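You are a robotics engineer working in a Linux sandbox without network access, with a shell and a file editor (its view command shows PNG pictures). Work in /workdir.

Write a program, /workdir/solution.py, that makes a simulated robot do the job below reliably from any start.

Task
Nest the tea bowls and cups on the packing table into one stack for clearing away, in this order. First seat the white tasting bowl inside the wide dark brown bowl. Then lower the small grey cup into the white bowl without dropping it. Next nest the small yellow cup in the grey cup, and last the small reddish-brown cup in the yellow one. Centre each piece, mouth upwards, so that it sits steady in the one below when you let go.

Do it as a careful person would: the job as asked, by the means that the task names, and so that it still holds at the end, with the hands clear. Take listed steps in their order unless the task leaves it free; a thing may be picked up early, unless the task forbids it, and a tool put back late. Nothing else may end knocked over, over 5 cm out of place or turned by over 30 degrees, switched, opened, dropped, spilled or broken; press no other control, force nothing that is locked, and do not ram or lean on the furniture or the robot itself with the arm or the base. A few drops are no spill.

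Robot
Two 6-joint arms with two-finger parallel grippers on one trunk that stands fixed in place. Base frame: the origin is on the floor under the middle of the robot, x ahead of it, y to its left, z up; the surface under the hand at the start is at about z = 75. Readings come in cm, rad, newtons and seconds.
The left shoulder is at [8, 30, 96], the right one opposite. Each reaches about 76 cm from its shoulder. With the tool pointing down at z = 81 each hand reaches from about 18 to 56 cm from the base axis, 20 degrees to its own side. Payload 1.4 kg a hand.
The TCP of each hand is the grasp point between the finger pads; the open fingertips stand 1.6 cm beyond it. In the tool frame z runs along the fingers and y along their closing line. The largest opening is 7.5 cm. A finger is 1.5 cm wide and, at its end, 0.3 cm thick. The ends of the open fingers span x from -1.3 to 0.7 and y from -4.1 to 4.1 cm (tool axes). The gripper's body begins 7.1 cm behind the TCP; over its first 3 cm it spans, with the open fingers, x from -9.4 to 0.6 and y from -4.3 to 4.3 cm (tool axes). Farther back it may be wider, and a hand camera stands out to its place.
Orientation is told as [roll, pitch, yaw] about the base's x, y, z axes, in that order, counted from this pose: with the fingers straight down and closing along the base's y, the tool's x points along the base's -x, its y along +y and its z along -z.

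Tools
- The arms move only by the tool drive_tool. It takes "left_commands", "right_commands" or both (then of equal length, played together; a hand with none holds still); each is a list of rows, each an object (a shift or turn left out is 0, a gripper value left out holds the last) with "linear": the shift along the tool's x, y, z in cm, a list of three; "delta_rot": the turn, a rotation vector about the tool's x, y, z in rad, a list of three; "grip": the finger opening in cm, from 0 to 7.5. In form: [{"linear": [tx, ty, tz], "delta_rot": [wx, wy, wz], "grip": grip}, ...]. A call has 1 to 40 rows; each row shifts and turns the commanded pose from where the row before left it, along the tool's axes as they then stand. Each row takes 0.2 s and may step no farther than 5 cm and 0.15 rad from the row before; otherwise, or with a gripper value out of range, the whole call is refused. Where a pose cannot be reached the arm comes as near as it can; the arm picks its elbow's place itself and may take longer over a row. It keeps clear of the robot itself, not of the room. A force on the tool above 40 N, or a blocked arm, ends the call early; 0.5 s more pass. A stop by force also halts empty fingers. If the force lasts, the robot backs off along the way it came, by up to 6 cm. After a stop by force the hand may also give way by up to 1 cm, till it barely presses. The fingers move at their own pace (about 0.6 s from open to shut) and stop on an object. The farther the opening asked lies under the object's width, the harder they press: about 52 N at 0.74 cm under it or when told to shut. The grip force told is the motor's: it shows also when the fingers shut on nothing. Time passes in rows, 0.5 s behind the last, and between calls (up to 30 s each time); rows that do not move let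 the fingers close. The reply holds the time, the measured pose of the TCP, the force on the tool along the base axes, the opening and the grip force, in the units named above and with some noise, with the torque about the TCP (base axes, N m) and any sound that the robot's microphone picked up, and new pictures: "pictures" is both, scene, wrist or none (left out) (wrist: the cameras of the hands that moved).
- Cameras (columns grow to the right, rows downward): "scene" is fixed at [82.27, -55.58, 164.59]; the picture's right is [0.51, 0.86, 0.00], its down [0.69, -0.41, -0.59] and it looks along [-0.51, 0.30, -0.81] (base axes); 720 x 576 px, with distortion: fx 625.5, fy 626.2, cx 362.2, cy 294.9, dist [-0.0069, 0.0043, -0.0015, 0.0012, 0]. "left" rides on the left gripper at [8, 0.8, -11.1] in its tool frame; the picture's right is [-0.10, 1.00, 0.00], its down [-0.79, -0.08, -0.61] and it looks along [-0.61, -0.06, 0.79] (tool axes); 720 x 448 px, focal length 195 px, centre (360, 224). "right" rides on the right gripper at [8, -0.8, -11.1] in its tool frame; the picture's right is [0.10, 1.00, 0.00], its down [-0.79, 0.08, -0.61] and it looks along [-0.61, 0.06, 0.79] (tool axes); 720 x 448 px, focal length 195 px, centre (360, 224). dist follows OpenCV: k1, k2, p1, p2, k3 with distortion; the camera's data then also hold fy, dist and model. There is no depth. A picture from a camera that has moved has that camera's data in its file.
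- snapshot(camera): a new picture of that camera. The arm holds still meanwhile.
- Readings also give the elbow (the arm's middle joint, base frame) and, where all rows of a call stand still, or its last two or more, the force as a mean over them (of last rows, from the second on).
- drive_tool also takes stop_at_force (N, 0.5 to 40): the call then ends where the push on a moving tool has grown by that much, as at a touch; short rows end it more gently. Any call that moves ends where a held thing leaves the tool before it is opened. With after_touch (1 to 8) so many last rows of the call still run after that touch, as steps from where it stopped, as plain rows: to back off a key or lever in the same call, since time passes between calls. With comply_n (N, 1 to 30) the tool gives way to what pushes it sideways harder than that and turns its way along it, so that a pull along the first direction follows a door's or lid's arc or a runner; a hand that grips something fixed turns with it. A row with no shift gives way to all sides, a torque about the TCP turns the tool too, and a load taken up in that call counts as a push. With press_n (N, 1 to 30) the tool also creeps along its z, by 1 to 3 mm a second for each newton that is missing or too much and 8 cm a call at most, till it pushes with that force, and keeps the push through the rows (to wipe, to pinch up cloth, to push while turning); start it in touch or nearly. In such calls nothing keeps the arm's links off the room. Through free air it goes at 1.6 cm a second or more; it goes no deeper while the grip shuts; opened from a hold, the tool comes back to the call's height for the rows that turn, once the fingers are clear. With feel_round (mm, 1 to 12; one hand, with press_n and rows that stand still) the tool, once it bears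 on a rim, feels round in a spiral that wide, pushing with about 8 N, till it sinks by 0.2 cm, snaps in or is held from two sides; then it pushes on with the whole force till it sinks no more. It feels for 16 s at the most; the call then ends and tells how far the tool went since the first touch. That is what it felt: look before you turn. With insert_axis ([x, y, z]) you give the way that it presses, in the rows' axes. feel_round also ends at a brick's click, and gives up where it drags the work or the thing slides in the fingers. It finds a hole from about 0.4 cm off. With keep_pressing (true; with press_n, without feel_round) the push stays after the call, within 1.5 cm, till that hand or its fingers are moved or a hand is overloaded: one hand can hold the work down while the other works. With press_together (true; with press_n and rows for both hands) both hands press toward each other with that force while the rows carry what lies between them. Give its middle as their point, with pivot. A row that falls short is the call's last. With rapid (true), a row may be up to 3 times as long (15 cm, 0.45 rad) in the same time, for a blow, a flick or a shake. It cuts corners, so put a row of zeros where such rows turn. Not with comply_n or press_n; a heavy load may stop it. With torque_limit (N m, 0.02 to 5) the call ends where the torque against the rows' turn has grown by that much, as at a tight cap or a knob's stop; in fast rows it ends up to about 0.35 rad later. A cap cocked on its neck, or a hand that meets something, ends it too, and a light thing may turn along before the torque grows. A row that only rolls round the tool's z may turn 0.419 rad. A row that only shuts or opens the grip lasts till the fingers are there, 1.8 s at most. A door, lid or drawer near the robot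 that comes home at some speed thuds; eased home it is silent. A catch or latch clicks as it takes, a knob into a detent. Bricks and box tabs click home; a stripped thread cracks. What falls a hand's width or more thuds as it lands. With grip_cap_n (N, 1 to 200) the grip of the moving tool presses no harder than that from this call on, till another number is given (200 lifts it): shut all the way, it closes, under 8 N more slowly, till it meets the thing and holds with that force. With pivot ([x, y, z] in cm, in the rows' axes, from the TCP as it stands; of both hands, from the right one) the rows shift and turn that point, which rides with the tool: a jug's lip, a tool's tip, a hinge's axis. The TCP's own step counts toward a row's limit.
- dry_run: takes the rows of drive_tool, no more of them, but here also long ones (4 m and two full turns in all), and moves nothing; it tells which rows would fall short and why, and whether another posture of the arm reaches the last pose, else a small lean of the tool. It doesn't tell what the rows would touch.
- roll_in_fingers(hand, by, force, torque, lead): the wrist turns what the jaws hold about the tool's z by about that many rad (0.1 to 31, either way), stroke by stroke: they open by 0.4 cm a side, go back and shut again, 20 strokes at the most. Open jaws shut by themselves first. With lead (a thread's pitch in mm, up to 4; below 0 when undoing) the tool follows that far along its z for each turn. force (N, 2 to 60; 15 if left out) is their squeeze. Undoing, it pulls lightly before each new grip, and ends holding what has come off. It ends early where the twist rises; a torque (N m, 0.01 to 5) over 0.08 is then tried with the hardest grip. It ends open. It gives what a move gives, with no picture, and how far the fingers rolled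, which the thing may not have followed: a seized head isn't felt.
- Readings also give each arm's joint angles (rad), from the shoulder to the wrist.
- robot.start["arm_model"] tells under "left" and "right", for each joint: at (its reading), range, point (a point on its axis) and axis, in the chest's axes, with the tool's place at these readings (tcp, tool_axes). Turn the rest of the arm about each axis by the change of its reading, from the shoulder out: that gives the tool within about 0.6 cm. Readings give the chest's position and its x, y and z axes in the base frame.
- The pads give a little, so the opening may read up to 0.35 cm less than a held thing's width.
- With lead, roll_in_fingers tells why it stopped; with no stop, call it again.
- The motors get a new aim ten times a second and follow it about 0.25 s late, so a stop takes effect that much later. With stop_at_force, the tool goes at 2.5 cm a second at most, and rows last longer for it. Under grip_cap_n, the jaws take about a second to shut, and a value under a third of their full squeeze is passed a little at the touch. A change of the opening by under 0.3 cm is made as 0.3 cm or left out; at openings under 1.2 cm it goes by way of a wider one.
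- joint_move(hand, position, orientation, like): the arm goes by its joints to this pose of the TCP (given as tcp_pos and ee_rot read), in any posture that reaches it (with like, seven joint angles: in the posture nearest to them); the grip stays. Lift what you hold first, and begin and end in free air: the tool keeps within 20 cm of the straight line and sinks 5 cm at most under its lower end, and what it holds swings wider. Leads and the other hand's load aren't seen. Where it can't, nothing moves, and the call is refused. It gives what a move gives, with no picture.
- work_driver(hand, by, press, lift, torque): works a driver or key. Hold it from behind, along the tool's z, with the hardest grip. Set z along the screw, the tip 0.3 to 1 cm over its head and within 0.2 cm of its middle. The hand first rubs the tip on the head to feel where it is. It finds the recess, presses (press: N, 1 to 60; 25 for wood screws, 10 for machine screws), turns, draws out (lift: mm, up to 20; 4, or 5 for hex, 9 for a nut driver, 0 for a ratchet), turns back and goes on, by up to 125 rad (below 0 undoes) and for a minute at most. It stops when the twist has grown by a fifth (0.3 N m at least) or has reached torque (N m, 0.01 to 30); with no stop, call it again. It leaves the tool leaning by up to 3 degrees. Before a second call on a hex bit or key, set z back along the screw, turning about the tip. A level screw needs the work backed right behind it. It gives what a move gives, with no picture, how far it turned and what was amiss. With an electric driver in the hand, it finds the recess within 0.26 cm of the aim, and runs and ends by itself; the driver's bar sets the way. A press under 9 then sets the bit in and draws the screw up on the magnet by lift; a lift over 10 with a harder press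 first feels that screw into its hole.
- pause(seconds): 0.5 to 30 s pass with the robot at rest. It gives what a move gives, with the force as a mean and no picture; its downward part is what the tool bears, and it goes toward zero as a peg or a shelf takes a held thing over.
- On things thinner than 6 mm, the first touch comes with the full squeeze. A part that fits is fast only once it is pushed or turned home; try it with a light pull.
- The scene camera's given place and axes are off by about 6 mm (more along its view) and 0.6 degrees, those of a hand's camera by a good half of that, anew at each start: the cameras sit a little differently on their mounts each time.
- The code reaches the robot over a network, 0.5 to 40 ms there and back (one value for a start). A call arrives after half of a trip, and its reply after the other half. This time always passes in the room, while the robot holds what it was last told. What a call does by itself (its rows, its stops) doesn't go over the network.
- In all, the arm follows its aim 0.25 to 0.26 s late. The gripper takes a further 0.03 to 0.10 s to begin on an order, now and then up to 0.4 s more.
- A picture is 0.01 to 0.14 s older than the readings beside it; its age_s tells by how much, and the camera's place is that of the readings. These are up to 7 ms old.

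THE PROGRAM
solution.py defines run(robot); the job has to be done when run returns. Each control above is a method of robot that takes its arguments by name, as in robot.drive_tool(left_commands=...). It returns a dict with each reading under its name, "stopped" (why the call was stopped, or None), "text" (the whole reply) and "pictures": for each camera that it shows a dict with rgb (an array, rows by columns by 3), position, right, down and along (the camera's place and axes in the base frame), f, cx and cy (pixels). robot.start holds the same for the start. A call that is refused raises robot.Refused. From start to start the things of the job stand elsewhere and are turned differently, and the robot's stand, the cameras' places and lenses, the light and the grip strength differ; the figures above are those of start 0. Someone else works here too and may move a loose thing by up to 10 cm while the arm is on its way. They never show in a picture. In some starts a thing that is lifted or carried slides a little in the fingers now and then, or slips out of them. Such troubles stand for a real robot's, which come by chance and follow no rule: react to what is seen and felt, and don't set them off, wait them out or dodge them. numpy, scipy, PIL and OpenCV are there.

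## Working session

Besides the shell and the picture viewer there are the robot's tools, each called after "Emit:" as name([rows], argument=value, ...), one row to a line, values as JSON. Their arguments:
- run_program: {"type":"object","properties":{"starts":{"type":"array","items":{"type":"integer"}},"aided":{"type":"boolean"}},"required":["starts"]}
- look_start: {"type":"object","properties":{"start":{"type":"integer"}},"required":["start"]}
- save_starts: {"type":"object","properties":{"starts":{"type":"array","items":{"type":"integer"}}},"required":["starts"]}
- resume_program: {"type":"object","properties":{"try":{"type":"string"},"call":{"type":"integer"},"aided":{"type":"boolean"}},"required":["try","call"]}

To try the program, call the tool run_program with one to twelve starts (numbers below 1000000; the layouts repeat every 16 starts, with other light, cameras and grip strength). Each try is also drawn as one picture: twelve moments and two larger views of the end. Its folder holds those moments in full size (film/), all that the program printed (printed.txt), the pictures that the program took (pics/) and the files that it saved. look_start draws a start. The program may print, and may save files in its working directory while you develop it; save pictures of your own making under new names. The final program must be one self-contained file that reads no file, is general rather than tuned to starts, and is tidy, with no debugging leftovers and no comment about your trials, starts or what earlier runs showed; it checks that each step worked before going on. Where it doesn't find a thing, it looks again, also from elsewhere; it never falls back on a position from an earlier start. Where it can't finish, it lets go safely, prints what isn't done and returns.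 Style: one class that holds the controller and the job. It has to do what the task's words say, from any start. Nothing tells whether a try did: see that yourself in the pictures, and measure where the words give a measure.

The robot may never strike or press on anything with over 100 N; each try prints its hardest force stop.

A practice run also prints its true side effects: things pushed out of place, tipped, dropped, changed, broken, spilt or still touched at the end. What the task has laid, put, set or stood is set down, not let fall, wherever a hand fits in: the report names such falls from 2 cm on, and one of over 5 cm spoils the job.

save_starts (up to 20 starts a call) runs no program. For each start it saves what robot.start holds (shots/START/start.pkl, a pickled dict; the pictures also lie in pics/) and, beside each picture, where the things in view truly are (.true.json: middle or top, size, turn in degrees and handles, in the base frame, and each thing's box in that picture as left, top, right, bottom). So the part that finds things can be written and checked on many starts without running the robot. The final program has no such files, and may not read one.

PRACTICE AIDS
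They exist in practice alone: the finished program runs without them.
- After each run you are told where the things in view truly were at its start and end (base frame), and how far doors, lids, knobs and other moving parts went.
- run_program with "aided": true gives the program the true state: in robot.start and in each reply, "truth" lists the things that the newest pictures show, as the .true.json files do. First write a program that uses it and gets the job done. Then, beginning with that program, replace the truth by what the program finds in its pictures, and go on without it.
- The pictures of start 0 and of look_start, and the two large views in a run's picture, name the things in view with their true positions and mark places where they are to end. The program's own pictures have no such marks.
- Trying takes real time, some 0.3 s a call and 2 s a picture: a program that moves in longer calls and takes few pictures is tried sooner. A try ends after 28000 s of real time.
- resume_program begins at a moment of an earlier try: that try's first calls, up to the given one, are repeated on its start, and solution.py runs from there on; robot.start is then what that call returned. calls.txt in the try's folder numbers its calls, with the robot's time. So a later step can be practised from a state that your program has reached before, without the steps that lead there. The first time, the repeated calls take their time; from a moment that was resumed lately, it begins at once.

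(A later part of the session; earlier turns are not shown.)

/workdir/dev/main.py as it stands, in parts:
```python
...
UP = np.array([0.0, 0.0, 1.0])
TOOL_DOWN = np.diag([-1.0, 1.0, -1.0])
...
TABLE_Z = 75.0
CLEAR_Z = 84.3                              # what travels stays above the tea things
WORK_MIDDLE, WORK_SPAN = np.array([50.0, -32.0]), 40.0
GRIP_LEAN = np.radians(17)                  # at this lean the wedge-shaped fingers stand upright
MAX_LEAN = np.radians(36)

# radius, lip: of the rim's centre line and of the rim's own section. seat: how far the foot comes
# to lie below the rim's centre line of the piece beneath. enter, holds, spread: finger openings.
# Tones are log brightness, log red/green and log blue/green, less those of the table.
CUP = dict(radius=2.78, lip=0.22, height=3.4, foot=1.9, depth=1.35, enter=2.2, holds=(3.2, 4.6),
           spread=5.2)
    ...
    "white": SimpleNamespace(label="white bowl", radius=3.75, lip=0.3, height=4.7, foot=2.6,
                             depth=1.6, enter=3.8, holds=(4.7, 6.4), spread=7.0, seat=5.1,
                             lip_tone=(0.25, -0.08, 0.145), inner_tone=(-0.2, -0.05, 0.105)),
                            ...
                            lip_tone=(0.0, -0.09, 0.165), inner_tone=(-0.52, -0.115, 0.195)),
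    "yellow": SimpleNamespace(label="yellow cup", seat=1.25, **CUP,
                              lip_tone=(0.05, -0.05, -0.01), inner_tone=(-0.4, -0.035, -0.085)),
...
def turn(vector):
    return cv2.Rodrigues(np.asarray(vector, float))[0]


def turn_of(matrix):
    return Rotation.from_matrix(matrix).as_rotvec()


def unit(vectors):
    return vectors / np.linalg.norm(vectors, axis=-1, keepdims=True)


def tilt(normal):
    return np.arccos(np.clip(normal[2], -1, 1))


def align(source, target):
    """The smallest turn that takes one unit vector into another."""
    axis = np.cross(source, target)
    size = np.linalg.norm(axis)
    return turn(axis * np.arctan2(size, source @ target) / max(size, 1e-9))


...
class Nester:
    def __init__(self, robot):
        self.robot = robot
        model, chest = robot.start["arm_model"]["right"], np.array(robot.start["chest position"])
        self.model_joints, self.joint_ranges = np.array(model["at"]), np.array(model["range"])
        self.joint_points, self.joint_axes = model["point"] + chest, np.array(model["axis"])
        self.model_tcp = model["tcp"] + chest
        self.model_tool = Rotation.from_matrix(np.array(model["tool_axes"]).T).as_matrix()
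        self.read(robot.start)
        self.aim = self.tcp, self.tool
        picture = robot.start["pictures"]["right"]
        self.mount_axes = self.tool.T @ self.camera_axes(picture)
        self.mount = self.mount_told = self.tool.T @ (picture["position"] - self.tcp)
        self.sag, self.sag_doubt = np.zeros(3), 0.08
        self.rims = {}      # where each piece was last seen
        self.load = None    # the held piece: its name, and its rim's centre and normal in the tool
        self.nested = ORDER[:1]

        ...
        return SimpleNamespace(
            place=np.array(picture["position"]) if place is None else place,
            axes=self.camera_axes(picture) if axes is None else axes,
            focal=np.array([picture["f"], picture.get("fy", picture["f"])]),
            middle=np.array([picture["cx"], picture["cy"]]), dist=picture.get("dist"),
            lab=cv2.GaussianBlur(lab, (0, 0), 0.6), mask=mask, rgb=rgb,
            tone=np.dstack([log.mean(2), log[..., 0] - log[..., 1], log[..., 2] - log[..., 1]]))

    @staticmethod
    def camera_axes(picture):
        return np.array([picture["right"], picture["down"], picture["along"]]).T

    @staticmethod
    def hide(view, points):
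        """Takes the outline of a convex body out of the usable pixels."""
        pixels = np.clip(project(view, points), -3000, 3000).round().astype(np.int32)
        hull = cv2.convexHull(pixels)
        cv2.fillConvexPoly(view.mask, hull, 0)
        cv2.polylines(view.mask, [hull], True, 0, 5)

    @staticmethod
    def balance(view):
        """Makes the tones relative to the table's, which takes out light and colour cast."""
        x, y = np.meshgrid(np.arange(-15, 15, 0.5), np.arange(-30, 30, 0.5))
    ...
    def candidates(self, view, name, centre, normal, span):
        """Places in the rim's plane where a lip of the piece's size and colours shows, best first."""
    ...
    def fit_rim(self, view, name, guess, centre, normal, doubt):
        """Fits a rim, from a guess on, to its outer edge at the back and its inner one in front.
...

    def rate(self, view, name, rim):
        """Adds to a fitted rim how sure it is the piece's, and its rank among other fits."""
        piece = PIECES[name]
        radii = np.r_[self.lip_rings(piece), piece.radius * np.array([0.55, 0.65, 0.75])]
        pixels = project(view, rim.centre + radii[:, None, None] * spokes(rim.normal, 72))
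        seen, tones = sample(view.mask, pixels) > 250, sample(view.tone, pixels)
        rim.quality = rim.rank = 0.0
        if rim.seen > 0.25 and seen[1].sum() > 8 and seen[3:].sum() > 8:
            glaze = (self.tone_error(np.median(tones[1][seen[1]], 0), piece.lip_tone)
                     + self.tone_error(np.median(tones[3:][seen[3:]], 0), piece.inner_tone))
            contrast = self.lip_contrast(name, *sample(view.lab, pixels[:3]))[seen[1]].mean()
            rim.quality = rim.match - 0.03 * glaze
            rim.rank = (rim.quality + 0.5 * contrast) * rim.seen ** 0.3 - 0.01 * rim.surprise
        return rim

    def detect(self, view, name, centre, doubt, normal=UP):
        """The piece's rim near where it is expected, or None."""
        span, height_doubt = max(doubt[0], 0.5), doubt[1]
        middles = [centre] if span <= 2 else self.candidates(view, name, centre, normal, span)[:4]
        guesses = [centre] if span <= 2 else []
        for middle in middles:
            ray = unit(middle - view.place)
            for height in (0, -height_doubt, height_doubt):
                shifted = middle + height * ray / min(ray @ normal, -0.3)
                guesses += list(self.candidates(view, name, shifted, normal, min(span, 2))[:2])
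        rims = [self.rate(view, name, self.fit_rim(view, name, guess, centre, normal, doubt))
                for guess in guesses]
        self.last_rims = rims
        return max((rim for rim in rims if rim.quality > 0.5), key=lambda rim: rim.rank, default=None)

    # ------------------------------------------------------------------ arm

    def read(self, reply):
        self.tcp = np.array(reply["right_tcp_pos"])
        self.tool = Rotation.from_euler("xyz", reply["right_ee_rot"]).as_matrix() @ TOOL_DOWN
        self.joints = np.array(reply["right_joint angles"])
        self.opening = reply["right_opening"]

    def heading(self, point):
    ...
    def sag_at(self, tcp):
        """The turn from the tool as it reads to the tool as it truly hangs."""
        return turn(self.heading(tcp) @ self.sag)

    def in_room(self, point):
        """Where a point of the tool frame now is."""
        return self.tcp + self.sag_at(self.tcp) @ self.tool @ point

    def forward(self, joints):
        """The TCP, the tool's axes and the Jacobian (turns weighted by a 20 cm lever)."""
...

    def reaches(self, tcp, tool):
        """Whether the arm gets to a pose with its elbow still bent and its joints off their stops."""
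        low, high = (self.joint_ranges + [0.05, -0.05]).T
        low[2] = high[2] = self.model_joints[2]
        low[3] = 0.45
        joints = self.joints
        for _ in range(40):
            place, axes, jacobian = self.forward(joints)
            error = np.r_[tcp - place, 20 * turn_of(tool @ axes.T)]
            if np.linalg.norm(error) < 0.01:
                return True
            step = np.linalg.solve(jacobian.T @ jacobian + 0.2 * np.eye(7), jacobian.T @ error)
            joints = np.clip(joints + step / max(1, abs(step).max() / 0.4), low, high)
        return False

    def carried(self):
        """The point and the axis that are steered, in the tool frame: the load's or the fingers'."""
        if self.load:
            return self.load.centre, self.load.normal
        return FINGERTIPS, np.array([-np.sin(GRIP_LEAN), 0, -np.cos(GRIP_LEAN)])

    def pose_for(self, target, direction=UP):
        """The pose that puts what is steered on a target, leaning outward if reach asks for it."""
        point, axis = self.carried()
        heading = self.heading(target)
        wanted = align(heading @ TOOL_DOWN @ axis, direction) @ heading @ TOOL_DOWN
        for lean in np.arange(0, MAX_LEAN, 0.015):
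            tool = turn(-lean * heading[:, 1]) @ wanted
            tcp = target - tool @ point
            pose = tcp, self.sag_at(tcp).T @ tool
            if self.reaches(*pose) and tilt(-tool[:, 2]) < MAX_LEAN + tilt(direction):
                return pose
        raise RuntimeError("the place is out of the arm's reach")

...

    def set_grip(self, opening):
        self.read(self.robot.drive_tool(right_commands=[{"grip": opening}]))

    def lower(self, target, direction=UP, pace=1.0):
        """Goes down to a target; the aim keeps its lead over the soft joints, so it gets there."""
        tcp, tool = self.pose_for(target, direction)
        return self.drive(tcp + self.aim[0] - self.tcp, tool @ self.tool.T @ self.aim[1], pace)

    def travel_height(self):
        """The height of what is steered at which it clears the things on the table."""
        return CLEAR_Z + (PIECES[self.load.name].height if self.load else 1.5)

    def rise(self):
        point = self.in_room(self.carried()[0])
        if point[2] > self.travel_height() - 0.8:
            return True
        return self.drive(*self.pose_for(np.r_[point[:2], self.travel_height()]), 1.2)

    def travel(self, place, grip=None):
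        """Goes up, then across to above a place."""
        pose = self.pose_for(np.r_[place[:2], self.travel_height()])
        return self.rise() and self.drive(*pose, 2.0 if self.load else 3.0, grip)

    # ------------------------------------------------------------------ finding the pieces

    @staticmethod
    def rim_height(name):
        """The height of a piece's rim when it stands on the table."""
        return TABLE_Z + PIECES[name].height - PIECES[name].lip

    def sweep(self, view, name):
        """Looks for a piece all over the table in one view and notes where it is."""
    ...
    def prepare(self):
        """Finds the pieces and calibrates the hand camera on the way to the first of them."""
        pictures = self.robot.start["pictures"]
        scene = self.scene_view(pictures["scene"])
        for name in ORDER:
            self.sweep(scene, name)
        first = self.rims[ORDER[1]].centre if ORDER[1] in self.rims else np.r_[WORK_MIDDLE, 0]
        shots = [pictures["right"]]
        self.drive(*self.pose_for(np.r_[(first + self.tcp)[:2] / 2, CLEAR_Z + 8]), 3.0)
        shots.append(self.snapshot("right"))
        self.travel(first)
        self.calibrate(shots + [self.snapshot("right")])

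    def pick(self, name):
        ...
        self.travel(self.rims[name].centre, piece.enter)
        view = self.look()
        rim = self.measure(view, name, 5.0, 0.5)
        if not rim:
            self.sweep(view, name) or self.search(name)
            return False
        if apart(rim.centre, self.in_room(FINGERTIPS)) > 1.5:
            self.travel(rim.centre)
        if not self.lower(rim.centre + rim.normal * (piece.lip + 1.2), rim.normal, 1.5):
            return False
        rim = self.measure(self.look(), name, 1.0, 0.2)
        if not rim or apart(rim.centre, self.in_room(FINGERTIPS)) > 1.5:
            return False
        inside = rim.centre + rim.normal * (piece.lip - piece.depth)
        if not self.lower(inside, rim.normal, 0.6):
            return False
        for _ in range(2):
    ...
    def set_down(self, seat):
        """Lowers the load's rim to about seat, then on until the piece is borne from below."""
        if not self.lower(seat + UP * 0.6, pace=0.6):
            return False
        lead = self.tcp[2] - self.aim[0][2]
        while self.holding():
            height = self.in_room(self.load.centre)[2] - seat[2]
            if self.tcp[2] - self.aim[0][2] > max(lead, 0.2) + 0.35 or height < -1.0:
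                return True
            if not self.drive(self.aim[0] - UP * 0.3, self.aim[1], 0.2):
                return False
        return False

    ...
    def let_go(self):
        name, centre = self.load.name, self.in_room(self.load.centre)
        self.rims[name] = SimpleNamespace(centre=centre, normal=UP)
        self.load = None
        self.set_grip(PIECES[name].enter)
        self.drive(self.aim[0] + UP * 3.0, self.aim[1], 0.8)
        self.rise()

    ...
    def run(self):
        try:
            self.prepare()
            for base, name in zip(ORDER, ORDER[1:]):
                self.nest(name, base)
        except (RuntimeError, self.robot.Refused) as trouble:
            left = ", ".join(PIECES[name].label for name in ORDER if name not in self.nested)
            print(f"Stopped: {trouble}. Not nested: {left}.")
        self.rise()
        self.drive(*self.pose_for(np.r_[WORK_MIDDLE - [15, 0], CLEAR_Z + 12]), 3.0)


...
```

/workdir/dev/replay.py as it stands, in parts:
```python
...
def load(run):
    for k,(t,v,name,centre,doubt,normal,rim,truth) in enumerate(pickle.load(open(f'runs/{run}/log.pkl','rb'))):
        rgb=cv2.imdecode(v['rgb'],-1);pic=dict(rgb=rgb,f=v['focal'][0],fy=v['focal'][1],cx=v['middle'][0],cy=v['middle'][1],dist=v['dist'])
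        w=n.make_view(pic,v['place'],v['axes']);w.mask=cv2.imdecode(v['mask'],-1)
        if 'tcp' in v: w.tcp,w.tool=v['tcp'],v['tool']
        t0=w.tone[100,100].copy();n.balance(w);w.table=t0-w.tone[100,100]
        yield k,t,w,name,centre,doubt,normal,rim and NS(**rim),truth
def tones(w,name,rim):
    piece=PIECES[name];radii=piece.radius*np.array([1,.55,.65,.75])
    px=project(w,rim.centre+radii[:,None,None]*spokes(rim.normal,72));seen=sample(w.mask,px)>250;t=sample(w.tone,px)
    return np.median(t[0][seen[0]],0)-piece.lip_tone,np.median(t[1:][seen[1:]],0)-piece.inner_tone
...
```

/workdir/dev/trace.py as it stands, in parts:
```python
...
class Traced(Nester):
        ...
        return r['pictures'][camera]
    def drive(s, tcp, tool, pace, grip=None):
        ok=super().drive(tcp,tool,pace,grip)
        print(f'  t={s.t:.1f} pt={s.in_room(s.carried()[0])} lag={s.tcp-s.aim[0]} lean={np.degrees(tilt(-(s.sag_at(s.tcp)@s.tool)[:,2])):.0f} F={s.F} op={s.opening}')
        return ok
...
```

```bash
cd /workdir && python dev/lag2.py 2>&1 | grep -E "^(start|shift|rms)"; python - <<'E'
import pickle,numpy as np
np.set_printoptions(precision=4,suppress=True,linewidth=200)
st=pickle.load(open('shots/3/start.pkl','rb'))
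m=st['arm_model']['right']
for k in m: print(k,np.array(m[k]))
print(st['right_joint angles'],st['right_tcp_pos'],st['right_ee_rot'],st['chest position'],st['chest axes'])
print([k for k in st])
for s in range(0,60,5):
    st=pickle.load(open(f'shots/{s}/start.pkl','rb'));print(s,st['right_tcp_pos'],st['left_tcp_pos'],st['chest position'],st['chest axes'][0])
E
```

```text
start [24.89, -30.42, 100.26] [0.005, -0.004, 0.009] fk err [0.11 0.07 0.06]
shift [ 0.1  -0.06 -0.26] rot(0.01rad) [-0.    0.1   0.07] L [ 2.86 13.94  6.57  4.02  0.91  2.6 ] off [-0.35  5.55 -0.24 -7.81 -0.28 -2.4 ]
rms [2.57 5.55 5.34 4.59 1.75 3.29]
start [26.66, -28.98, 100.28] [0.005, 0.004, 0.0] fk err [0.08 0.06 0.09]
shift [-0.03  0.   -0.06] rot(0.01rad) [ 0.23 -0.07 -0.51] L [ 2.89 11.43  6.38  2.92  0.94  2.02] off [-2.15  0.72 -2.13  0.36 -0.29  2.24]
rms [1.39 6.41 6.05 5.89 1.81 1.59]
at [-0.4602  0.1133  0.      1.6122  1.412   1.5657 -0.4554]
range [[-2.5831  3.0194]
 [-1.5359  2.0595]
 [ 0.      0.    ]
 [ 0.0349  3.0543]
 [-1.5359  1.5359]
 [ 0.0349  3.1067]
 [-2.0595  2.0595]]
point [[  6.   -30.    -4.09]
 [  7.79 -30.89   0.  ]
 [  7.79 -30.89   0.  ]
 [ 10.47 -32.21  26.23]
 [ 32.98 -43.37  28.39]
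 [ 36.55 -45.14  21.01]
 [ 33.03 -43.38  17.46]]
axis [[ 0.      0.      1.    ]
 [ 0.4441  0.896   0.    ]
 [ 0.      0.      0.    ]
 [ 0.4441  0.896   0.    ]
 [ 0.4441  0.896   0.    ]
 [-0.896   0.4441 -0.0043]
 [ 0.0061  0.0027 -1.    ]]
slides [False False False False False False False]
tcp [ 28.71 -43.32   4.33]
tool_axes [[-1.      0.0049 -0.0061]
 [ 0.0049  1.      0.0027]
 [ 0.0061  0.0027 -1.    ]]
[-0.461, 0.113, 0.0, 1.613, 1.412, 1.566, -0.456] [28.7, -43.3, 100.33] [0.004, -0.007, -0.005] [0.0, -0.01, 96.0] [[1.0, 0.0, 0.0], [0.0, 1.0, 0.0], [0.0, 0.0, 1.0]]
['stopped', 'text', 'clock', 'left_tcp_pos', 'left_ee_rot', 'left_contact_force', 'left_torque', 'left_opening', 'left_finger_force', 'left_joint angles', 'left_elbow', 'right_tcp_pos', 'right_ee_rot', 'right_contact_force', 'right_torque', 'right_opening', 'right_finger_force', 'right_joint angles', 'right_elbow', 'chest position', 'chest axes', 'pictures', 'arm_model']
0 [30.34, -47.53, 100.37] [30.56, 29.99, 100.3] [0.0, -0.0, 96.01] [1.0, 0.0, 0.0]
5 [27.08, -36.71, 100.26] [30.63, 30.13, 100.22] [0.0, -0.01, 96.0] [1.0, 0.0, 0.0]
10 [25.48, -35.29, 100.31] [30.56, 30.04, 100.23] [-0.01, -0.0, 96.01] [1.0, 0.0004, 0.0]
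15 [28.93, -35.31, 100.35] [30.48, 30.13, 100.31] [-0.02, 0.0, 96.0] [1.0, 0.0004, 0.0]
20 [31.66, -39.79, 100.34] [30.52, 30.23, 100.38] [-0.01, -0.01, 96.0] [1.0, 0.0, 0.0]
25 [28.87, -44.14, 100.35] [30.56, 29.91, 100.3] [0.01, 0.02, 96.0] [1.0, 0.0, 0.0]
30 [27.76, -36.42, 100.3] [30.6, 29.84, 100.34] [0.0, -0.01, 95.98] [1.0, 0.0, 0.0]
35 [32.94, -35.91, 100.38] [30.56, 29.85, 100.41] [-0.0, -0.01, 96.0] [1.0, 0.0, 0.0]
40 [29.02, -33.3, 100.35] [30.82, 30.26, 100.37] [-0.0, 0.0, 96.0] [1.0, 0.0004, 0.0]
45 [32.16, -40.8, 100.36] [30.58, 30.0, 100.41] [-0.01, 0.0, 95.98] [1.0, 0.0, 0.0]
50 [30.13, -37.19, 100.34] [30.53, 30.02, 100.3] [0.01, -0.01, 96.0] [1.0, 0.0, 0.0]
55 [27.12, -28.57, 100.31] [30.53, 30.22, 100.32] [0.0, -0.0, 95.98] [1.0, 0.0004, 0.0]
```

View /workdir/runs/008_start8/film.png

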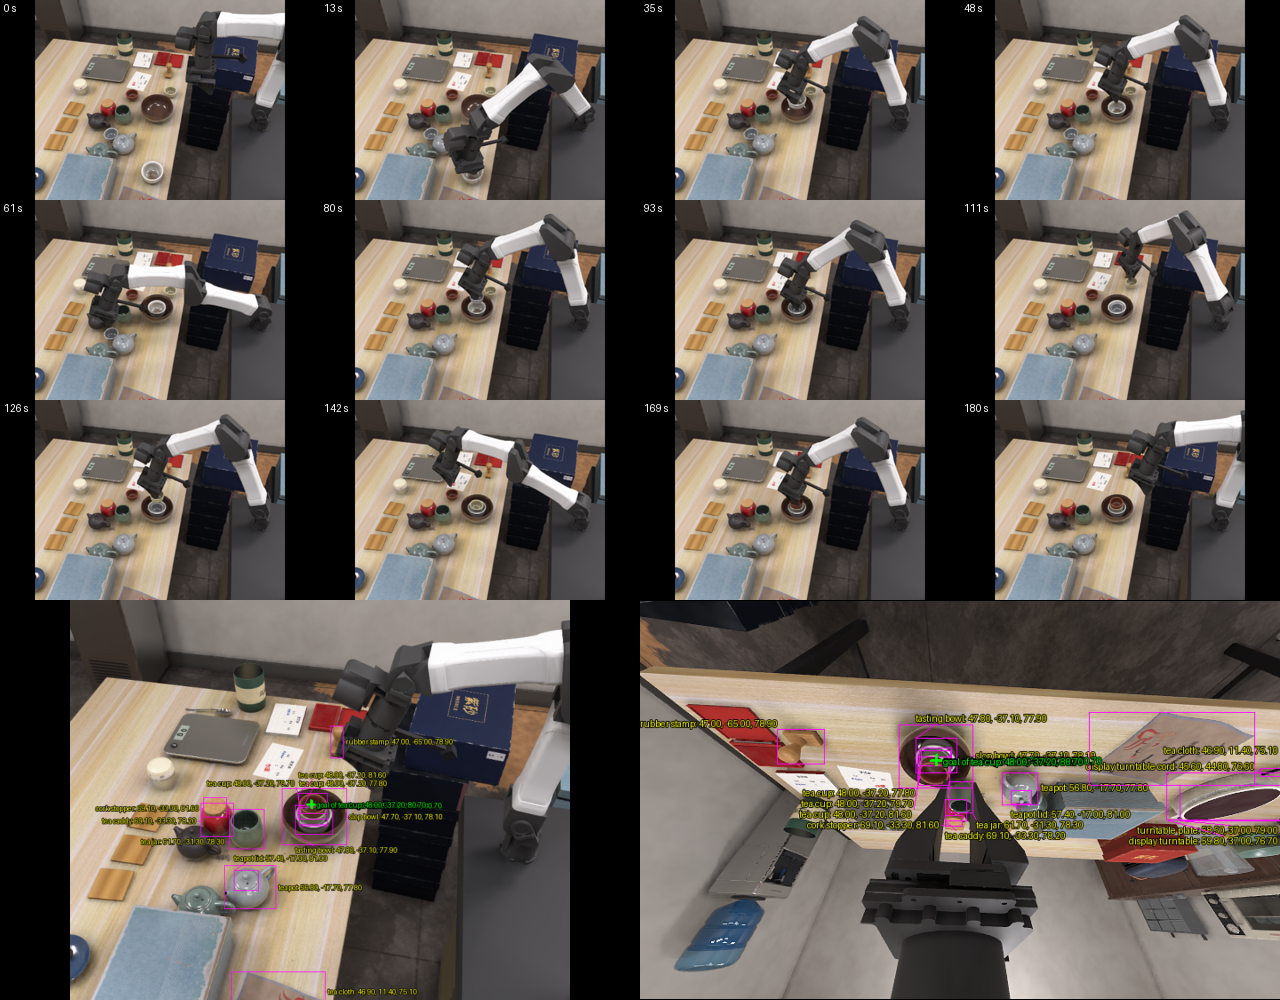

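```bash
cd /workdir && cp dev/main.py dev/main_v1.py && python - <<'E'
import re
s=open('dev/main.py').read()
def rep(a,b,cnt=1):
    global s
    assert s.count(a)>=1,a
    s=s.replace(a,b) if cnt==0 else s.replace(a,b,cnt)
def between(a,b,new):
    global s
    i=s.index(a); j=s.index(b,i); s=s[:i]+new+s[j:]

rep("MAX_LEAN = np.radians(36)\n","MAX_LEAN = np.radians(36)\nJOINT_LAG = np.array([3, 11, 0, 5, 3, 1, 3]) / 1000     # how far friction keeps a joint behind\n")
rep("enter=2.2","enter=1.6"); rep("enter=3.8","enter=3.2"); rep("seat=5.1","seat=5.25"); rep("seat=1.25","seat=1.15",0)
rep("        self.aim = self.tcp, self.tool\n        picture","        self.aim = self.tcp, self.tool\n        self.leads = np.array([-JOINT_LAG, JOINT_LAG])\n        picture")

# vision: shade
between("    @staticmethod\n    def tone_error","    @staticmethod\n    def lip_rings",'''    @staticmethod
    def tone_error(tones, wanted, shade=0.0):
        """How unlike the wanted tone these are; they may be darker by shade."""
        error = tones - np.array(wanted)
        error[..., 0] -= np.clip(error[..., 0], -shade, 0)
        return ((error / ([0.3, 0.04, 0.04] + 0.13 * np.abs(wanted))) ** 2).sum(-1)

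''')
rep("def rate(self, view, name, rim):","def rate(self, view, name, rim, shade):")
rep("piece.lip_tone)\n                     + self","piece.lip_tone, shade)\n                     + self")
rep("np.median(tones[3:][seen[3:]], 0), piece.inner_tone))","np.median(tones[3:][seen[3:]], 0), piece.inner_tone, shade))")
between("    def detect(","    # ------------------------------------------------------------------ arm",'''    def detect(self, view, name, centre, doubt, normal=UP):
        """The piece's rim near where it is expected, or None."""
        span, height_doubt = max(doubt[0], 0.5), doubt[1]
        tracking = span <= 2    # then the piece is under the hand, in its shadow
        middles = [centre] if tracking else self.candidates(view, name, centre, normal, span)[:4]
        guesses = [centre] if tracking else []
        for middle in middles:
            ray = unit(middle - view.place)
            for height in (0, -height_doubt, height_doubt):
                shifted = middle + height * ray / min(ray @ normal, -0.3)
                guesses += list(self.candidates(view, name, shifted, normal, min(span, 2))[:2])
        shade, least = (0.8, 0.42) if tracking else (0.0, 0.5)
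        rims = [self.rate(view, name, self.fit_rim(view, name, guess, centre, normal, doubt), shade)
                for guess in guesses]
        self.last_rims = rims
        return max((rim for rim in rims if rim.quality > least), key=lambda r: r.rank, default=None)

''')

between("    def reaches(","    def carried(",'''    def posture(self, tcp, tool):
        """The joints' angles for a pose, with the elbow bent and all off their stops, or None."""
        low, high = (self.joint_ranges + [0.05, -0.05]).T
        low[3] = 0.45
        joints = self.joints
        for _ in range(40):
            place, axes, jacobian = self.forward(joints)
            error = np.r_[tcp - place, 20 * turn_of(tool @ axes.T)]
            if np.linalg.norm(error) < 0.01:
                return joints
            step = np.linalg.solve(jacobian.T @ jacobian + 0.2 * np.eye(7), jacobian.T @ error)
            joints = np.clip(joints + step / max(1, abs(step).max() / 0.4), low, high)
        return None

''')
between("    def pose_for(","    def travel_height(",'''    def posture_for(self, target, direction=UP):
        """The posture that puts what is steered on a target, leaning out if reach asks for it."""
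        point, axis = self.carried()
        heading = self.heading(target)
        wanted = align(heading @ TOOL_DOWN @ axis, direction) @ heading @ TOOL_DOWN
        for lean in np.arange(0, MAX_LEAN, 0.015):
            tool = turn(-lean * heading[:, 1]) @ wanted
            tcp = target - tool @ point
            joints = self.posture(tcp, self.sag_at(tcp).T @ tool)
            if joints is not None and tilt(-tool[:, 2]) < MAX_LEAN + tilt(direction):
                return joints
        raise RuntimeError("the place is out of the arm's reach")

    def rows_to(self, tcp, tool, pace=None):
        """Rows that take the aim straight to a pose: gently at up to pace cm a row, or at once."""
        start, axes = self.aim
        self.aim = tcp, tool
        shift, twist = tcp - start, turn_of(axes.T @ tool)
        cautious = 1 + int(max(np.linalg.norm(shift) / 4, np.linalg.norm(twist) / 0.1))
        shares = np.ones(cautious)
        if pace:
            length = max(np.linalg.norm(shift), np.linalg.norm(twist) * pace / 0.1, 1e-6)
            shares = np.zeros(0)
            while shares.sum() < length:
                count = np.arange(len(shares) + 1)
                shares = np.minimum(np.minimum(0.5 * 2.0 ** count, 0.15 * 2.5 ** count[::-1]), pace)
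        shares /= shares.sum()
        return [{"linear": ((axes @ turn(twist * done)).T @ shift * share).tolist(),
                 "delta_rot": (twist * share).tolist()}
                for share, done in zip(shares, np.cumsum(shares) - shares)]

    def drive(self, rows):
        """Plays rows, and tells whether they ran to their end."""
        for first in range(0, len(rows), 40):
            reply = self.robot.drive_tool(right_commands=rows[first:first + 40])
            self.read(reply)
            if reply["stopped"] or any("out of reach" in key for key in reply):
                self.aim = self.tcp, self.tool
                return False
        return True

    def set_grip(self, opening):
        self.read(self.robot.drive_tool(right_commands=[{"grip": opening}]))

    def joint_way(self, joints, tcp, tool):
        """How the joints turn, in a posture, on the straight way from here to a pose."""
        way = np.r_[tcp - self.tcp, 20 * turn_of(tool @ self.tool.T)]
        return np.linalg.pinv(self.forward(joints)[2], 1e-6) @ way

    def led(self, joints, way):
        """The aim that brings the joints to a posture when they come to it this way."""
        share = (1 + np.tanh(way / 0.002)) / 2
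        return self.forward(joints + (1 - share) * self.leads[0] + share * self.leads[1])[:2]

    def move(self, target, direction=UP, pace=1.0, grip=None):
        """Takes what is steered straight to a target.

        Friction keeps each joint short of its aim, so the aim leads it, by an amount that is
        learned for each of its two ways. The first row only takes up that slack.
        """
        joints = self.posture_for(target, direction)
        pose = self.forward(joints)[:2]
        first, last = self.joint_way(self.joints, *pose), self.joint_way(joints, *pose)
        rows = self.rows_to(*self.led(self.joints, first))
        rows += self.rows_to(*self.led(joints, last), pace)
        if grip is not None:
            rows[0]["grip"] = grip
        if not self.drive(rows):
            return False
        telling = (first * last > 0) & (abs(last) > 0.004)
        miss = np.clip(self.joint_way(joints, *pose), -0.01, 0.01)
        self.leads[(last > 0).astype(int), np.arange(7)] += 0.6 * telling * miss
        return True

''')
between("    def rise(","    # ------------------------------------------------------------------ finding",'''    def rise(self):
        point = self.in_room(self.carried()[0])
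        if point[2] > self.travel_height() - 0.6:
            return True
        return self.move(np.r_[point[:2], self.travel_height()], pace=1.2)

    def travel(self, place, grip=None):
        """Goes up, then across to above a place."""
        return self.rise() and self.move(np.r_[place[:2], self.travel_height()],
                                         pace=2.0 if self.load else 3.0, grip=grip)

''')
rep("self.drive(*self.pose_for(np.r_[(first + self.tcp)[:2] / 2, CLEAR_Z + 8]), 3.0)","self.move(np.r_[(first + self.tcp)[:2] / 2, CLEAR_Z + 8], pace=3.0)")
rep("self.drive(*self.pose_for(np.r_[WORK_MIDDLE - [15, 0], CLEAR_Z + 12]), 3.0)","self.move(np.r_[WORK_MIDDLE - [15, 0], CLEAR_Z + 12], pace=3.0)")
rep("self.lower(","self.move(",0)
rep("self.drive(self.aim[0] - UP * 0.3, self.aim[1], 0.2)","self.drive(self.rows_to(self.aim[0] - UP * 0.3, self.aim[1], 0.2))")
rep("        self.drive(self.aim[0] + UP * 3.0, self.aim[1], 0.8)\n","")
rep("max(lead, 0.2) + 0.35","lead + 0.35")
rep("CLEAR_Z = 84.3 ","CLEAR_Z = 84.5 ")
open('dev/main.py','w').write(s)

t=open('dev/trace.py').read()
i=t.index("    def drive(s, tcp"); j=t.index("    def set_grip")
t=t[:i]+'''    def drive(s, rows):
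        ok=super().drive(rows)
        print(f'  t={s.t:.1f} n={len(rows)} pt={s.in_room(s.carried()[0])} lag={s.tcp-s.aim[0]} lean={np.degrees(tilt(-(s.sag_at(s.tcp)@s.tool)[:,2])):.0f} F={s.F} op={s.opening}')
        return ok
    def move(s, target, direction=UP, *a, **k):
        p0=s.in_room(s.carried()[0]); ok=super().move(target,direction,*a,**k)
        print('      move',target-p0,'err',s.in_room(s.carried()[0])-target,'tilt',np.degrees((s.sag_at(s.tcp)@s.tool@s.carried()[1]-direction)[:2]).round(1),'L',(s.leads[:,[0,1,3,4,5,6]]*1000).round().astype(int).tolist()); return ok
'''+t[j:]
open('dev/trace.py','w').write(t)
E
cat dev/main.py dev/trace.py > solution.py && python -c "import solution"
```

```text
(no output)
```

Emit:
run_program(starts=[3,8,4], aided=true)

```text
start 3: the program ran to its end; ended at 149 s after 86 calls; force stops 0; side effects: none; picture: runs/009_start3/film.png
truly, at the start (base frame, cm): tasting bowl middle [39.0, -15.0, 77.3], turned 90.0 degrees; slop bowl middle [39.0, -39.3, 78.1], turned 172.0 degrees; tea cup middle [58.8, -20.6, 76.7], turned 90.0 degrees; tea cup middle [39.3, -55.1, 76.7], turned -149.0 degrees; tea cup middle [54.5, -42.5, 76.7], turned 85.0 degrees; display turntable plug middle [37.0, 49.0, 85.0], turned 90.0 degrees; display turntable cord middle [40.6, 44.7, 76.6]; turntable plate middle [53.5, 37.0, 79.0], turned to -0.0 degrees (shut 0.0, open 360.0); tea cloth middle [41.9, 11.3, 75.1], its own corners [[48.0, -0.9, 75.1], [51.4, 20.6, 75.1], [36.4, 23.2, 75.1], [33.0, 1.8, 75.2]], 100% lying open; display turntable middle [54.8, 37.0, 76.7], turned 90.0 degrees; rubber stamp middle [42.0, -65.0, 78.9], turned 90.0 degrees; tea jar middle [56.7, -31.3, 78.3], turned 90.0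 degrees; old order slip middle [56.0, -57.5, 75.0], its own corners [[59.6, -64.6, 75.0], [61.4, -51.7, 75.0], [52.4, -50.4, 75.0], [50.6, -63.3, 75.0]], 100% lying open; teapot lid middle [52.5, -17.0, 81.0], turned 122.0 degrees; cork stopper middle [64.1, -33.3, 81.6], turned 90.0 degrees; teapot middle [51.9, -17.7, 77.8], turned 52.0 degrees
truly, at the end (base frame, cm): tasting bowl middle [39.1, -39.2, 77.9], turned 49.0 degrees; slop bowl middle [39.0, -39.3, 78.1], turned 172.0 degrees; tea cup middle [39.3, -39.1, 77.8], turned 63.0 degrees; tea cup middle [39.3, -39.1, 79.8], turned -127.0 degrees; tea cup middle [39.3, -39.1, 81.7], turned 83.0 degrees; display turntable plug middle [37.0, 49.0, 85.0], turned 90.0 degrees; teapot lid middle [52.5, -17.0, 81.0], turned 122.0 degrees; display turntable cord middle [40.6, 44.7, 76.6]; tea jar middle [56.7, -31.3, 78.3], turned 90.0 degrees; teapot middle [51.9, -17.7, 77.8], turned 51.0 degrees; turntable plate middle [53.5, 37.0, 79.0], turned to -0.0 degrees (shut 0.0, open 360.0); tea cloth middle [41.9, 11.3, 75.1], its own corners [[48.0, -0.9, 75.1], [51.4, 20.6, 75.1], [36.4, 23.2, 75.1], [33.0, 1.8, 75.2]], 100% lying open; cork stopper middle [64.1, -33.3, 81.6], turned 90.0 degrees; display turntable middle [54.8, 37.0, 76.7], turned 90.0 degrees; tea caddy middle [64.1, -33.3, 78.2], turned 90.0 degrees; clay teapot lid middle [66.9, -26.3, 80.7], turned 90.0 degrees
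truly, parts that move: turntable plate turns from 0 (shut) to 360 (open) degrees: -0 at the start, -0 to -0 on the way, -0 at the end; ink pad lid turns from 0 (shut) to 180 (open) degrees: 180 at the start, 180 to 180 on the way, 180 at the end; dial turns from 0 (shut) to 355 (open) degrees: 0 at the start, 0 to 0 on the way, 0 at the end
 -11, -6, -6, 1], [3, 14, 3, 7, 8, 11]]
   TRUE [('tasti', [39.1, -39.2, 77.9], 0), ('slop ', [39.0, -39.3, 78.1], 0), ('tea c', [39.3, -39.1, 77.8], 0), ('tea c', [39.3, -39.1, 79.8], 1), ('tea c', [39.4, -39.2, 86.6], 1)]
   #27 see red [ 39.53 -39.5   88.24] d=[ 0.01  0.01 -0.02] n=[-0.1  1. ] q=0.93 seen=0.48 tool=[-0.4   0.01  0.51] sag=[0.5 2.7]
   #28 see yellow [ 39.35 -39.4   81.41] d=[-0.01  0.01 -0.02] n=[-0.9  0.3] q=0.81 seen=0.73 sag=[0.5 2.7]
  t=138.5 n=6 pt=[ 39.25 -39.33  85.59] lag=[ 0.02 -0.01  0.32] lean=17 F=[-0.4  1.3  2. ] op=3.72
      move [-0.17  0.12 -2.43] err [-0.09  0.07 -0.2 ] tilt [ 0.5 -0.1] L [[-3, -18, -11, -8, -6, 1], [3, 10, 4, 7, 8, 11]]
   TRUE [('tasti', [39.1, -39.2, 77.9], 0), ('slop ', [39.0, -39.3, 78.1], 0), ('tea c', [39.3, -39.1, 77.8], 0), ('tea c', [39.3, -39.1, 79.8], 1), ('tea c', [39.1, -39.0, 84.1], 0)]
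   #29 see red [ 39.22 -39.31  85.64] d=[-0.02 -0.01  0.01] n=[ 0.5 -0.1] q=0.92 seen=0.49 tool=[-0.38  0.    0.48] sag=[0.5 2.7]
   #30 see yellow [ 39.31 -39.41  81.37] d=[-0.03 -0.01 -0.04] n=[-1.   0.9] q=0.84 seen=0.59 sag=[0.5 2.7]
  t=140.7 n=5 pt=[ 39.29 -39.36  83.79] lag=[ 0.05 -0.01  0.19] lean=17 F=[-3.   1.   1.4] op=3.72
      move [ 0.09 -0.09 -1.61] err [-0.03  0.06 -0.21] tilt [ 0.3 -0.1] L [[-3, -18, -11, -8, -6, 1], [3, 6, 5, 7, 8, 11]]
  t=141.6 n=2 pt=[ 39.26 -39.41  83.56] lag=[ 0.02 -0.06  0.26] lean=17 F=[-0.2  1.2  2.5] op=3.72
  t=142.6 n=2 pt=[ 39.3  -39.43  83.32] lag=[ 0.06 -0.08  0.32] lean=17 F=[ 0.2 -0.2  2.5] op=3.72
  t=143.5 n=2 pt=[ 39.37 -39.45  83.25] lag=[ 0.13 -0.1   0.55] lean=17 F=[0.2 1.  3. ] op=3.72
  t=144.4 grip 1.6 -> 1.63 pt=[ 39.42 -39.45  82.05]
  t=146.3 n=7 pt=[ 39.45 -39.53  86.16] lag=[-0.33 -0.01 -0.71] lean=17 F=[ 0.7 -1.2 -1.7] op=1.63
      move [0.   0.   3.95] err [ 0.03 -0.08  0.16] tilt [-0.3  0.1] L [[-3, -15, -12, -8, -6, 1], [5, 6, 5, 8, 8, 10]]
   TRUE [('tasti', [39.1, -39.2, 77.9], 0), ('slop ', [39.0, -39.3, 78.1], 0), ('tea c', [39.3, -39.1, 77.8], 0), ('tea c', [39.3, -39.1, 79.8], 1), ('tea c', [39.3, -39.1, 81.7], 1)]
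   #31 see red [ 39.3  -39.23  83.4 ] d=[-0.06  0.22  0.15] n=[-0.7 -0.3] q=0.90 seen=0.87 sag=[0.5 2.7]
reddish-brown cup in yellow cup: 0.2 cm off centre, +0.0 cm above its seat, tilted 1 degrees
  t=149.3 n=11 pt=[ 34.96 -32.09  96.73] lag=[-0.11 -0.12 -0.49] lean=17 F=[-0.3 -0.5 -2. ] op=1.63
      move [-4.45  7.53 10.34] err [-0.04 -0.09  0.23] tilt [-0.2  0.3] L [[-3, -12, -12, -8, -6, 1], [4, 6, 5, 5, 8, 10]]

start 8: the program ran to its end; ended at 172 s after 99 calls; force stops 0; side effects: none; picture: runs/009_start8/film.png
truly, at the start (base frame, cm): tasting bowl middle [43.4, -6.6, 77.3], turned 170.0 degrees; slop bowl middle [47.7, -37.1, 78.1], turned -87.0 degrees; tea cup middle [63.8, -20.6, 76.7], turned 90.0 degrees; tea cup middle [43.8, -50.5, 76.7], turned -140.0 degrees; tea cup middle [61.3, -44.9, 76.7], turned -176.0 degrees; display turntable plug middle [42.0, 49.0, 85.0], turned 90.0 degrees; display turntable cord middle [45.6, 44.8, 76.6]; tea cloth middle [46.9, 11.4, 75.1], its own corners [[53.0, -0.8, 75.1], [56.4, 20.6, 75.1], [41.4, 23.2, 75.1], [38.0, 1.8, 75.2]], 100% lying open; turntable plate middle [58.5, 37.0, 79.0], turned to -0.0 degrees (shut 0.0, open 360.0); display turntable middle [59.8, 37.0, 76.7], turned 90.0 degrees; teapot lid middle [57.5, -17.0, 81.0], turned 122.0 degrees; teapot middle [56.9, -17.7, 77.8], turned 52.0 degrees; tea jar middle [61.7, -31.3, 78.3], turned 90.0 degrees; rubber stamp middle [47.0, -65.0, 78.9], turned 90.0 degrees
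truly, at the end (base frame, cm): tasting bowl middle [47.6, -36.9, 77.9], turned 129.0 degrees; slop bowl middle [47.7, -37.1, 78.1], turned -87.0 degrees; tea cup middle [47.7, -36.9, 77.8], turned 77.0 degrees; tea cup middle [47.7, -36.9, 79.8], turned -120.0 degrees; tea cup middle [47.7, -36.9, 81.9], turned -168.0 degrees; display turntable plug middle [42.0, 49.0, 85.0], turned 90.0 degrees; display turntable cord middle [45.6, 44.8, 76.6]; teapot lid middle [57.5, -17.0, 81.0], turned 122.0 degrees; tea jar middle [61.7, -31.3, 78.3], turned 90.0 degrees; teapot middle [56.9, -17.7, 77.8], turned 52.0 degrees; tea cloth middle [46.9, 11.4, 75.1], its own corners [[53.0, -0.8, 75.1], [56.4, 20.6, 75.1], [41.4, 23.2, 75.1], [38.0, 1.8, 75.2]], 100% lying open; turntable plate middle [58.5, 37.0, 79.0], turned to -0.0 degrees (shut 0.0, open 360.0); display turntable middle [59.8, 37.0, 76.7], turned 90.0 degrees; cork stopper middle [69.1, -33.3, 81.6], turned 90.0 degrees; tea caddy middle [69.1, -33.3, 78.2], turned 90.0 degrees; rubber stamp middle [47.0, -65.0, 78.9], turned 90.0 degrees
truly, parts that move: turntable plate turns from 0 (shut) to 360 (open) degrees: -0 at the start, -0 to -0 on the way, -0 at the end; ink pad lid turns from 0 (shut) to 180 (open) degrees: 180 at the start, 180 to 180 on the way, 180 at the end; dial turns from 0 (shut) to 355 (open) degrees: 0 at the start, 0 to 0 on the way, 0 at the end
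7.9], 0), ('slop ', [47.7, -37.1, 78.1], 0), ('tea c', [47.7, -36.9, 77.8], 0), ('tea c', [47.7, -36.9, 79.8], 2), ('tea c', [47.2, -36.8, 86.5], 1)]
   #29 see red [ 47.54 -36.82  87.84] d=[-0.02  0.    0.08] n=[0.4 0.8] q=0.90 seen=0.44 tool=[-0.42  0.    0.49] sag=[0.1 1.6]
   #30 see yellow [ 47.9  -36.99  81.3 ] d=[-0.03  0.04  0.07] n=[-3.4  0.7] q=0.68 seen=0.70 sag=[0.1 1.6]
  t=159.1 n=6 pt=[ 47.63 -36.94  85.74] lag=[0.04 0.09 0.52] lean=19 F=[-0.3  0.5  0.5] op=3.64
      move [ 0.36 -0.18 -2.16] err [-0.26  0.05  0.07] tilt [0.1 0.4] L [[-5, -21, 6, -16, -10, -7], [4, 4, 15, -13, 2, 3]]
   TRUE [('tasti', [47.6, -36.9, 77.9], 0), ('slop ', [47.7, -37.1, 78.1], 0), ('tea c', [47.7, -36.9, 77.8], 0), ('tea c', [47.7, -36.9, 79.8], 2), ('tea c', [47.3, -36.7, 84.4], 1)]
   #31 see red [ 47.61 -36.95  85.72] d=[-0.04 -0.01  0.01] n=[0.2 0.6] q=0.89 seen=0.46 tool=[-0.41 -0.    0.48] sag=[0.1 1.6]
   #32 see yellow [ 47.85 -37.18  81.25] d=[-0.04 -0.19 -0.04] n=[-3.4  1.3] q=0.69 seen=0.61 sag=[0.1 1.6]
  t=161.5 n=6 pt=[ 47.79 -37.09  83.86] lag=[0.14 0.14 0.49] lean=19 F=[0.  0.8 0.8] op=3.64
      move [ 0.24 -0.24 -1.86] err [-0.07  0.08 -0.03] tilt [0.1 0. ] L [[-7, -21, 6, -16, -10, -7], [4, 5, 13, -13, 2, 3]]
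  t=162.4 n=2 pt=[ 47.73 -37.1   83.56] lag=[0.08 0.14 0.49] lean=19 F=[-0.9  0.3 -0.2] op=3.64
  t=163.4 n=2 pt=[ 47.8  -37.14  83.36] lag=[0.15 0.09 0.59] lean=20 F=[-2.   0.8  2. ] op=3.64
  t=164.3 n=2 pt=[ 47.92 -37.14  83.2 ] lag=[0.27 0.09 0.73] lean=20 F=[0.4 1.5 1.7] op=3.64
  t=165.3 n=2 pt=[ 47.94 -37.15  83.17] lag=[0.29 0.08 1.  ] lean=20 F=[-0.1  0.   4.4] op=3.64
  t=166.2 grip 1.6 -> 1.65 pt=[ 47.94 -37.11  81.83]
  t=168.4 n=8 pt=[ 48.11 -37.    86.06] lag=[-0.17  0.02 -0.67] lean=18 F=[ 0.   0.5 -2.3] op=1.65
      move [0.   0.   4.17] err [0.17 0.11 0.06] tilt [-0.9 -0.2] L [[-7, -16, 0, -16, -10, -7], [4, 5, 13, -7, 6, 2]]
   TRUE [('tasti', [47.6, -36.9, 77.9], 0), ('slop ', [47.7, -37.1, 78.1], 0), ('tea c', [47.7, -36.9, 77.8], 0), ('tea c', [47.7, -36.9, 79.8], 2), ('tea c', [47.7, -36.9, 81.9], 1)]
   #33 see red [ 47.72 -36.95  83.44] d=[-0.22  0.2   0.27] n=[-1.3  0.2] q=0.78 seen=0.89 sag=[0.1 1.6]
reddish-brown cup in yellow cup: 0.3 cm off centre, +0.2 cm above its seat, tilted 1 degrees
  t=171.7 n=12 pt=[ 35.1  -31.87  96.67] lag=[0.27 0.11 0.12] lean=18 F=[ 2.9 -0.9  0.7] op=1.65
      move [-13.11   5.    10.44] err [0.1  0.13 0.17] tilt [-0.7  0.4] L [[-7, -11, 0, -16, -10, -7], [-2, 5, 12, -3, 6, 2]]

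start 4: the program ran to its end; ended at 155 s after 89 calls; force stops 0; side effects: none; picture: runs/009_start4/film.png
truly, at the start (base frame, cm): tasting bowl middle [38.2, -14.4, 77.3], turned 26.0 degrees; slop bowl middle [39.0, -38.8, 78.1], turned -3.0 degrees; tea cup middle [58.8, -25.6, 76.7], turned 90.0 degrees; tea cup middle [39.7, -55.8, 76.7], turned 152.0 degrees; tea cup middle [55.5, -49.5, 76.7], turned -55.0 degrees; tea cloth middle [41.9, 6.4, 75.1], its own corners [[48.0, -5.8, 75.1], [51.4, 15.6, 75.1], [36.4, 18.2, 75.1], [33.0, -3.2, 75.2]], 100% lying open; teapot lid middle [52.5, -22.0, 81.0], turned 122.0 degrees; teapot middle [51.9, -22.7, 77.8], turned 52.0 degrees; worn gift box lid middle [60.7, 0.3, 82.0], turned 92.0 degrees; tea jar middle [56.7, -36.3, 78.3], turned 90.0 degrees; worn gift box middle [60.7, 0.3, 78.9], turned 92.0 degrees; teapot lid middle [60.2, -15.9, 81.2], turned 162.0 degrees; teapot middle [59.2, -16.0, 77.9], turned 3.0 degrees; cork stopper middle [64.1, -38.3, 81.6], turned 90.0 degrees
truly, at the end (base frame, cm): tasting bowl middle [39.0, -38.5, 77.9], turned -14.0 degrees; slop bowl middle [39.0, -38.8, 78.1], turned -3.0 degrees; tea cup middle [39.0, -38.4, 77.8], turned 71.0 degrees; tea cup middle [39.0, -38.4, 79.8], turned 174.0 degrees; tea cup middle [39.0, -38.4, 81.9], turned -49.0 degrees; teapot lid middle [52.5, -22.0, 81.0], turned 122.0 degrees; teapot middle [51.9, -22.7, 77.8], turned 51.0 degrees; tea cloth middle [41.9, 6.4, 75.1], its own corners [[48.0, -5.8, 75.1], [51.4, 15.6, 75.1], [36.4, 18.2, 75.1], [33.0, -3.2, 75.2]], 100% lying open; tea jar middle [56.7, -36.3, 78.3], turned 90.0 degrees; cork stopper middle [64.1, -38.3, 81.6], turned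 90.0 degrees; teapot lid middle [60.2, -15.9, 81.2], turned 162.0 degrees; teapot middle [59.2, -16.0, 77.9], turned 3.0 degrees; tea caddy middle [64.1, -38.3, 78.2], turned 90.0 degrees; clay teapot lid middle [66.9, -31.2, 80.7], turned 90.0 degrees; worn gift box lid middle [60.7, 0.3, 82.0], turned 92.0 degrees; clay teapot middle [65.9, -31.0, 77.7], turned -16.0 degrees
truly, parts that move: ink pad lid turns from 0 (shut) to 180 (open) degrees: 180 at the start, 180 to 180 on the way, 180 at the end; dial turns from 0 (shut) to 355 (open) degrees: 0 at the start, 0 to 0 on the way, 0 at the end
8.1], 0), ('tea c', [38.9, -38.4, 77.8], 0), ('tea c', [39.0, -38.3, 79.9], 3), ('tea c', [38.8, -38.3, 87.1], 0)]
   #27 see red [ 39.04 -38.28  88.44] d=[ 0.04 -0.01  0.18] n=[ 1.1 -0.1] q=0.86 seen=0.41 tool=[-0.51  0.01  0.26] sag=[-0.7  1.4]
   #28 see yellow [ 39.04 -38.34  81.25] d=[-0.01  0.08 -0.06] n=[-3.  -2.9] q=0.81 seen=0.73 sag=[-0.7  1.4]
  t=142.3 n=6 pt=[ 38.96 -38.18  85.48] lag=[-0.2   0.01  0.29] lean=18 F=[ 1.4 -0.7  1.6] op=3.55
      move [-0.   -0.09 -2.84] err [-0.08  0.16 -0.16] tilt [ 0.5 -0.6] L [[2, -9, -20, -11, -4, -6], [3, 13, -1, 7, 4, 4]]
   TRUE [('tasti', [39.0, -38.5, 77.9], 0), ('slop ', [39.0, -38.8, 78.1], 0), ('tea c', [38.9, -38.4, 77.8], 0), ('tea c', [39.0, -38.3, 79.9], 3), ('tea c', [38.8, -38.0, 84.1], 1)]
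   #29 see red [ 38.9  -38.2   85.49] d=[-0.03 -0.02  0.02] n=[ 0.5 -0.9] q=0.88 seen=0.41 tool=[-0.48 -0.02  0.23] sag=[-0.7  1.4]
   #30 see yellow [ 39.01 -38.46  81.23] d=[-0.03 -0.12 -0.02] n=[-3.  -2.6] q=0.72 seen=0.58 sag=[-0.7  1.4]
  t=144.7 n=6 pt=[ 39.   -38.4   83.89] lag=[-0.13  0.07  0.38] lean=19 F=[ 0.5 -0.1  1.2] op=3.55
      move [ 0.1  -0.26 -1.63] err [-0.01  0.06  0.03] tilt [-0.2 -0.3] L [[2, -9, -20, -10, -4, -6], [3, 14, -2, 7, 7, 4]]
  t=145.6 n=2 pt=[ 38.99 -38.44  83.51] lag=[-0.14  0.03  0.3 ] lean=18 F=[0.4 0.7 1.7] op=3.58
  t=146.6 n=2 pt=[ 39.05 -38.45  83.28] lag=[-0.08  0.02  0.37] lean=19 F=[-0.7 -0.6  2.1] op=3.58
  t=147.5 n=2 pt=[ 39.07 -38.48  83.25] lag=[-0.06 -0.01  0.64] lean=19 F=[-1.2  0.2  4.7] op=3.58
  t=148.4 n=2 pt=[ 39.14 -38.46  83.25] lag=[0.01 0.01 0.94] lean=19 F=[-1.4 -1.2  7. ] op=3.58
  t=149.6 grip 1.6 -> 1.58 pt=[ 39.04 -38.43  81.21]
  t=151.7 n=8 pt=[ 39.15 -38.5   86.25] lag=[-0.42  0.13 -0.53] lean=17 F=[-0.8 -0.6 -3.2] op=1.58
      move [0.   0.   4.79] err [ 0.12 -0.06  0.25] tilt [-0.2  0.4] L [[2, -7, -16, -10, -4, -6], [3, 14, -2, 5, 7, 4]]
   TRUE [('tasti', [39.0, -38.5, 77.9], 0), ('slop ', [39.0, -38.8, 78.1], 0), ('tea c', [39.0, -38.4, 77.8], 0), ('tea c', [39.0, -38.4, 79.8], 2), ('tea c', [39.0, -38.4, 81.9], 3)]
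   #31 see red [ 38.94 -38.38  83.39] d=[-0.21  0.08  0.14] n=[-2.3 -0.5] q=0.85 seen=0.88 sag=[-0.7  1.4]
reddish-brown cup in yellow cup: 0.1 cm off centre, +0.1 cm above its seat, tilted 2 degrees
  t=154.5 n=10 pt=[ 35.07 -32.02  96.72] lag=[-0.2   0.01 -0.41] lean=18 F=[ 0.6 -0.6 -4.3] op=1.58
      move [-4.15  6.5  10.25] err [ 0.07 -0.02  0.22] tilt [-0.5  0.2] L [[2, -3, -15, -10, -4, -6], [2, 14, -2, 5, 7, 4]]
```

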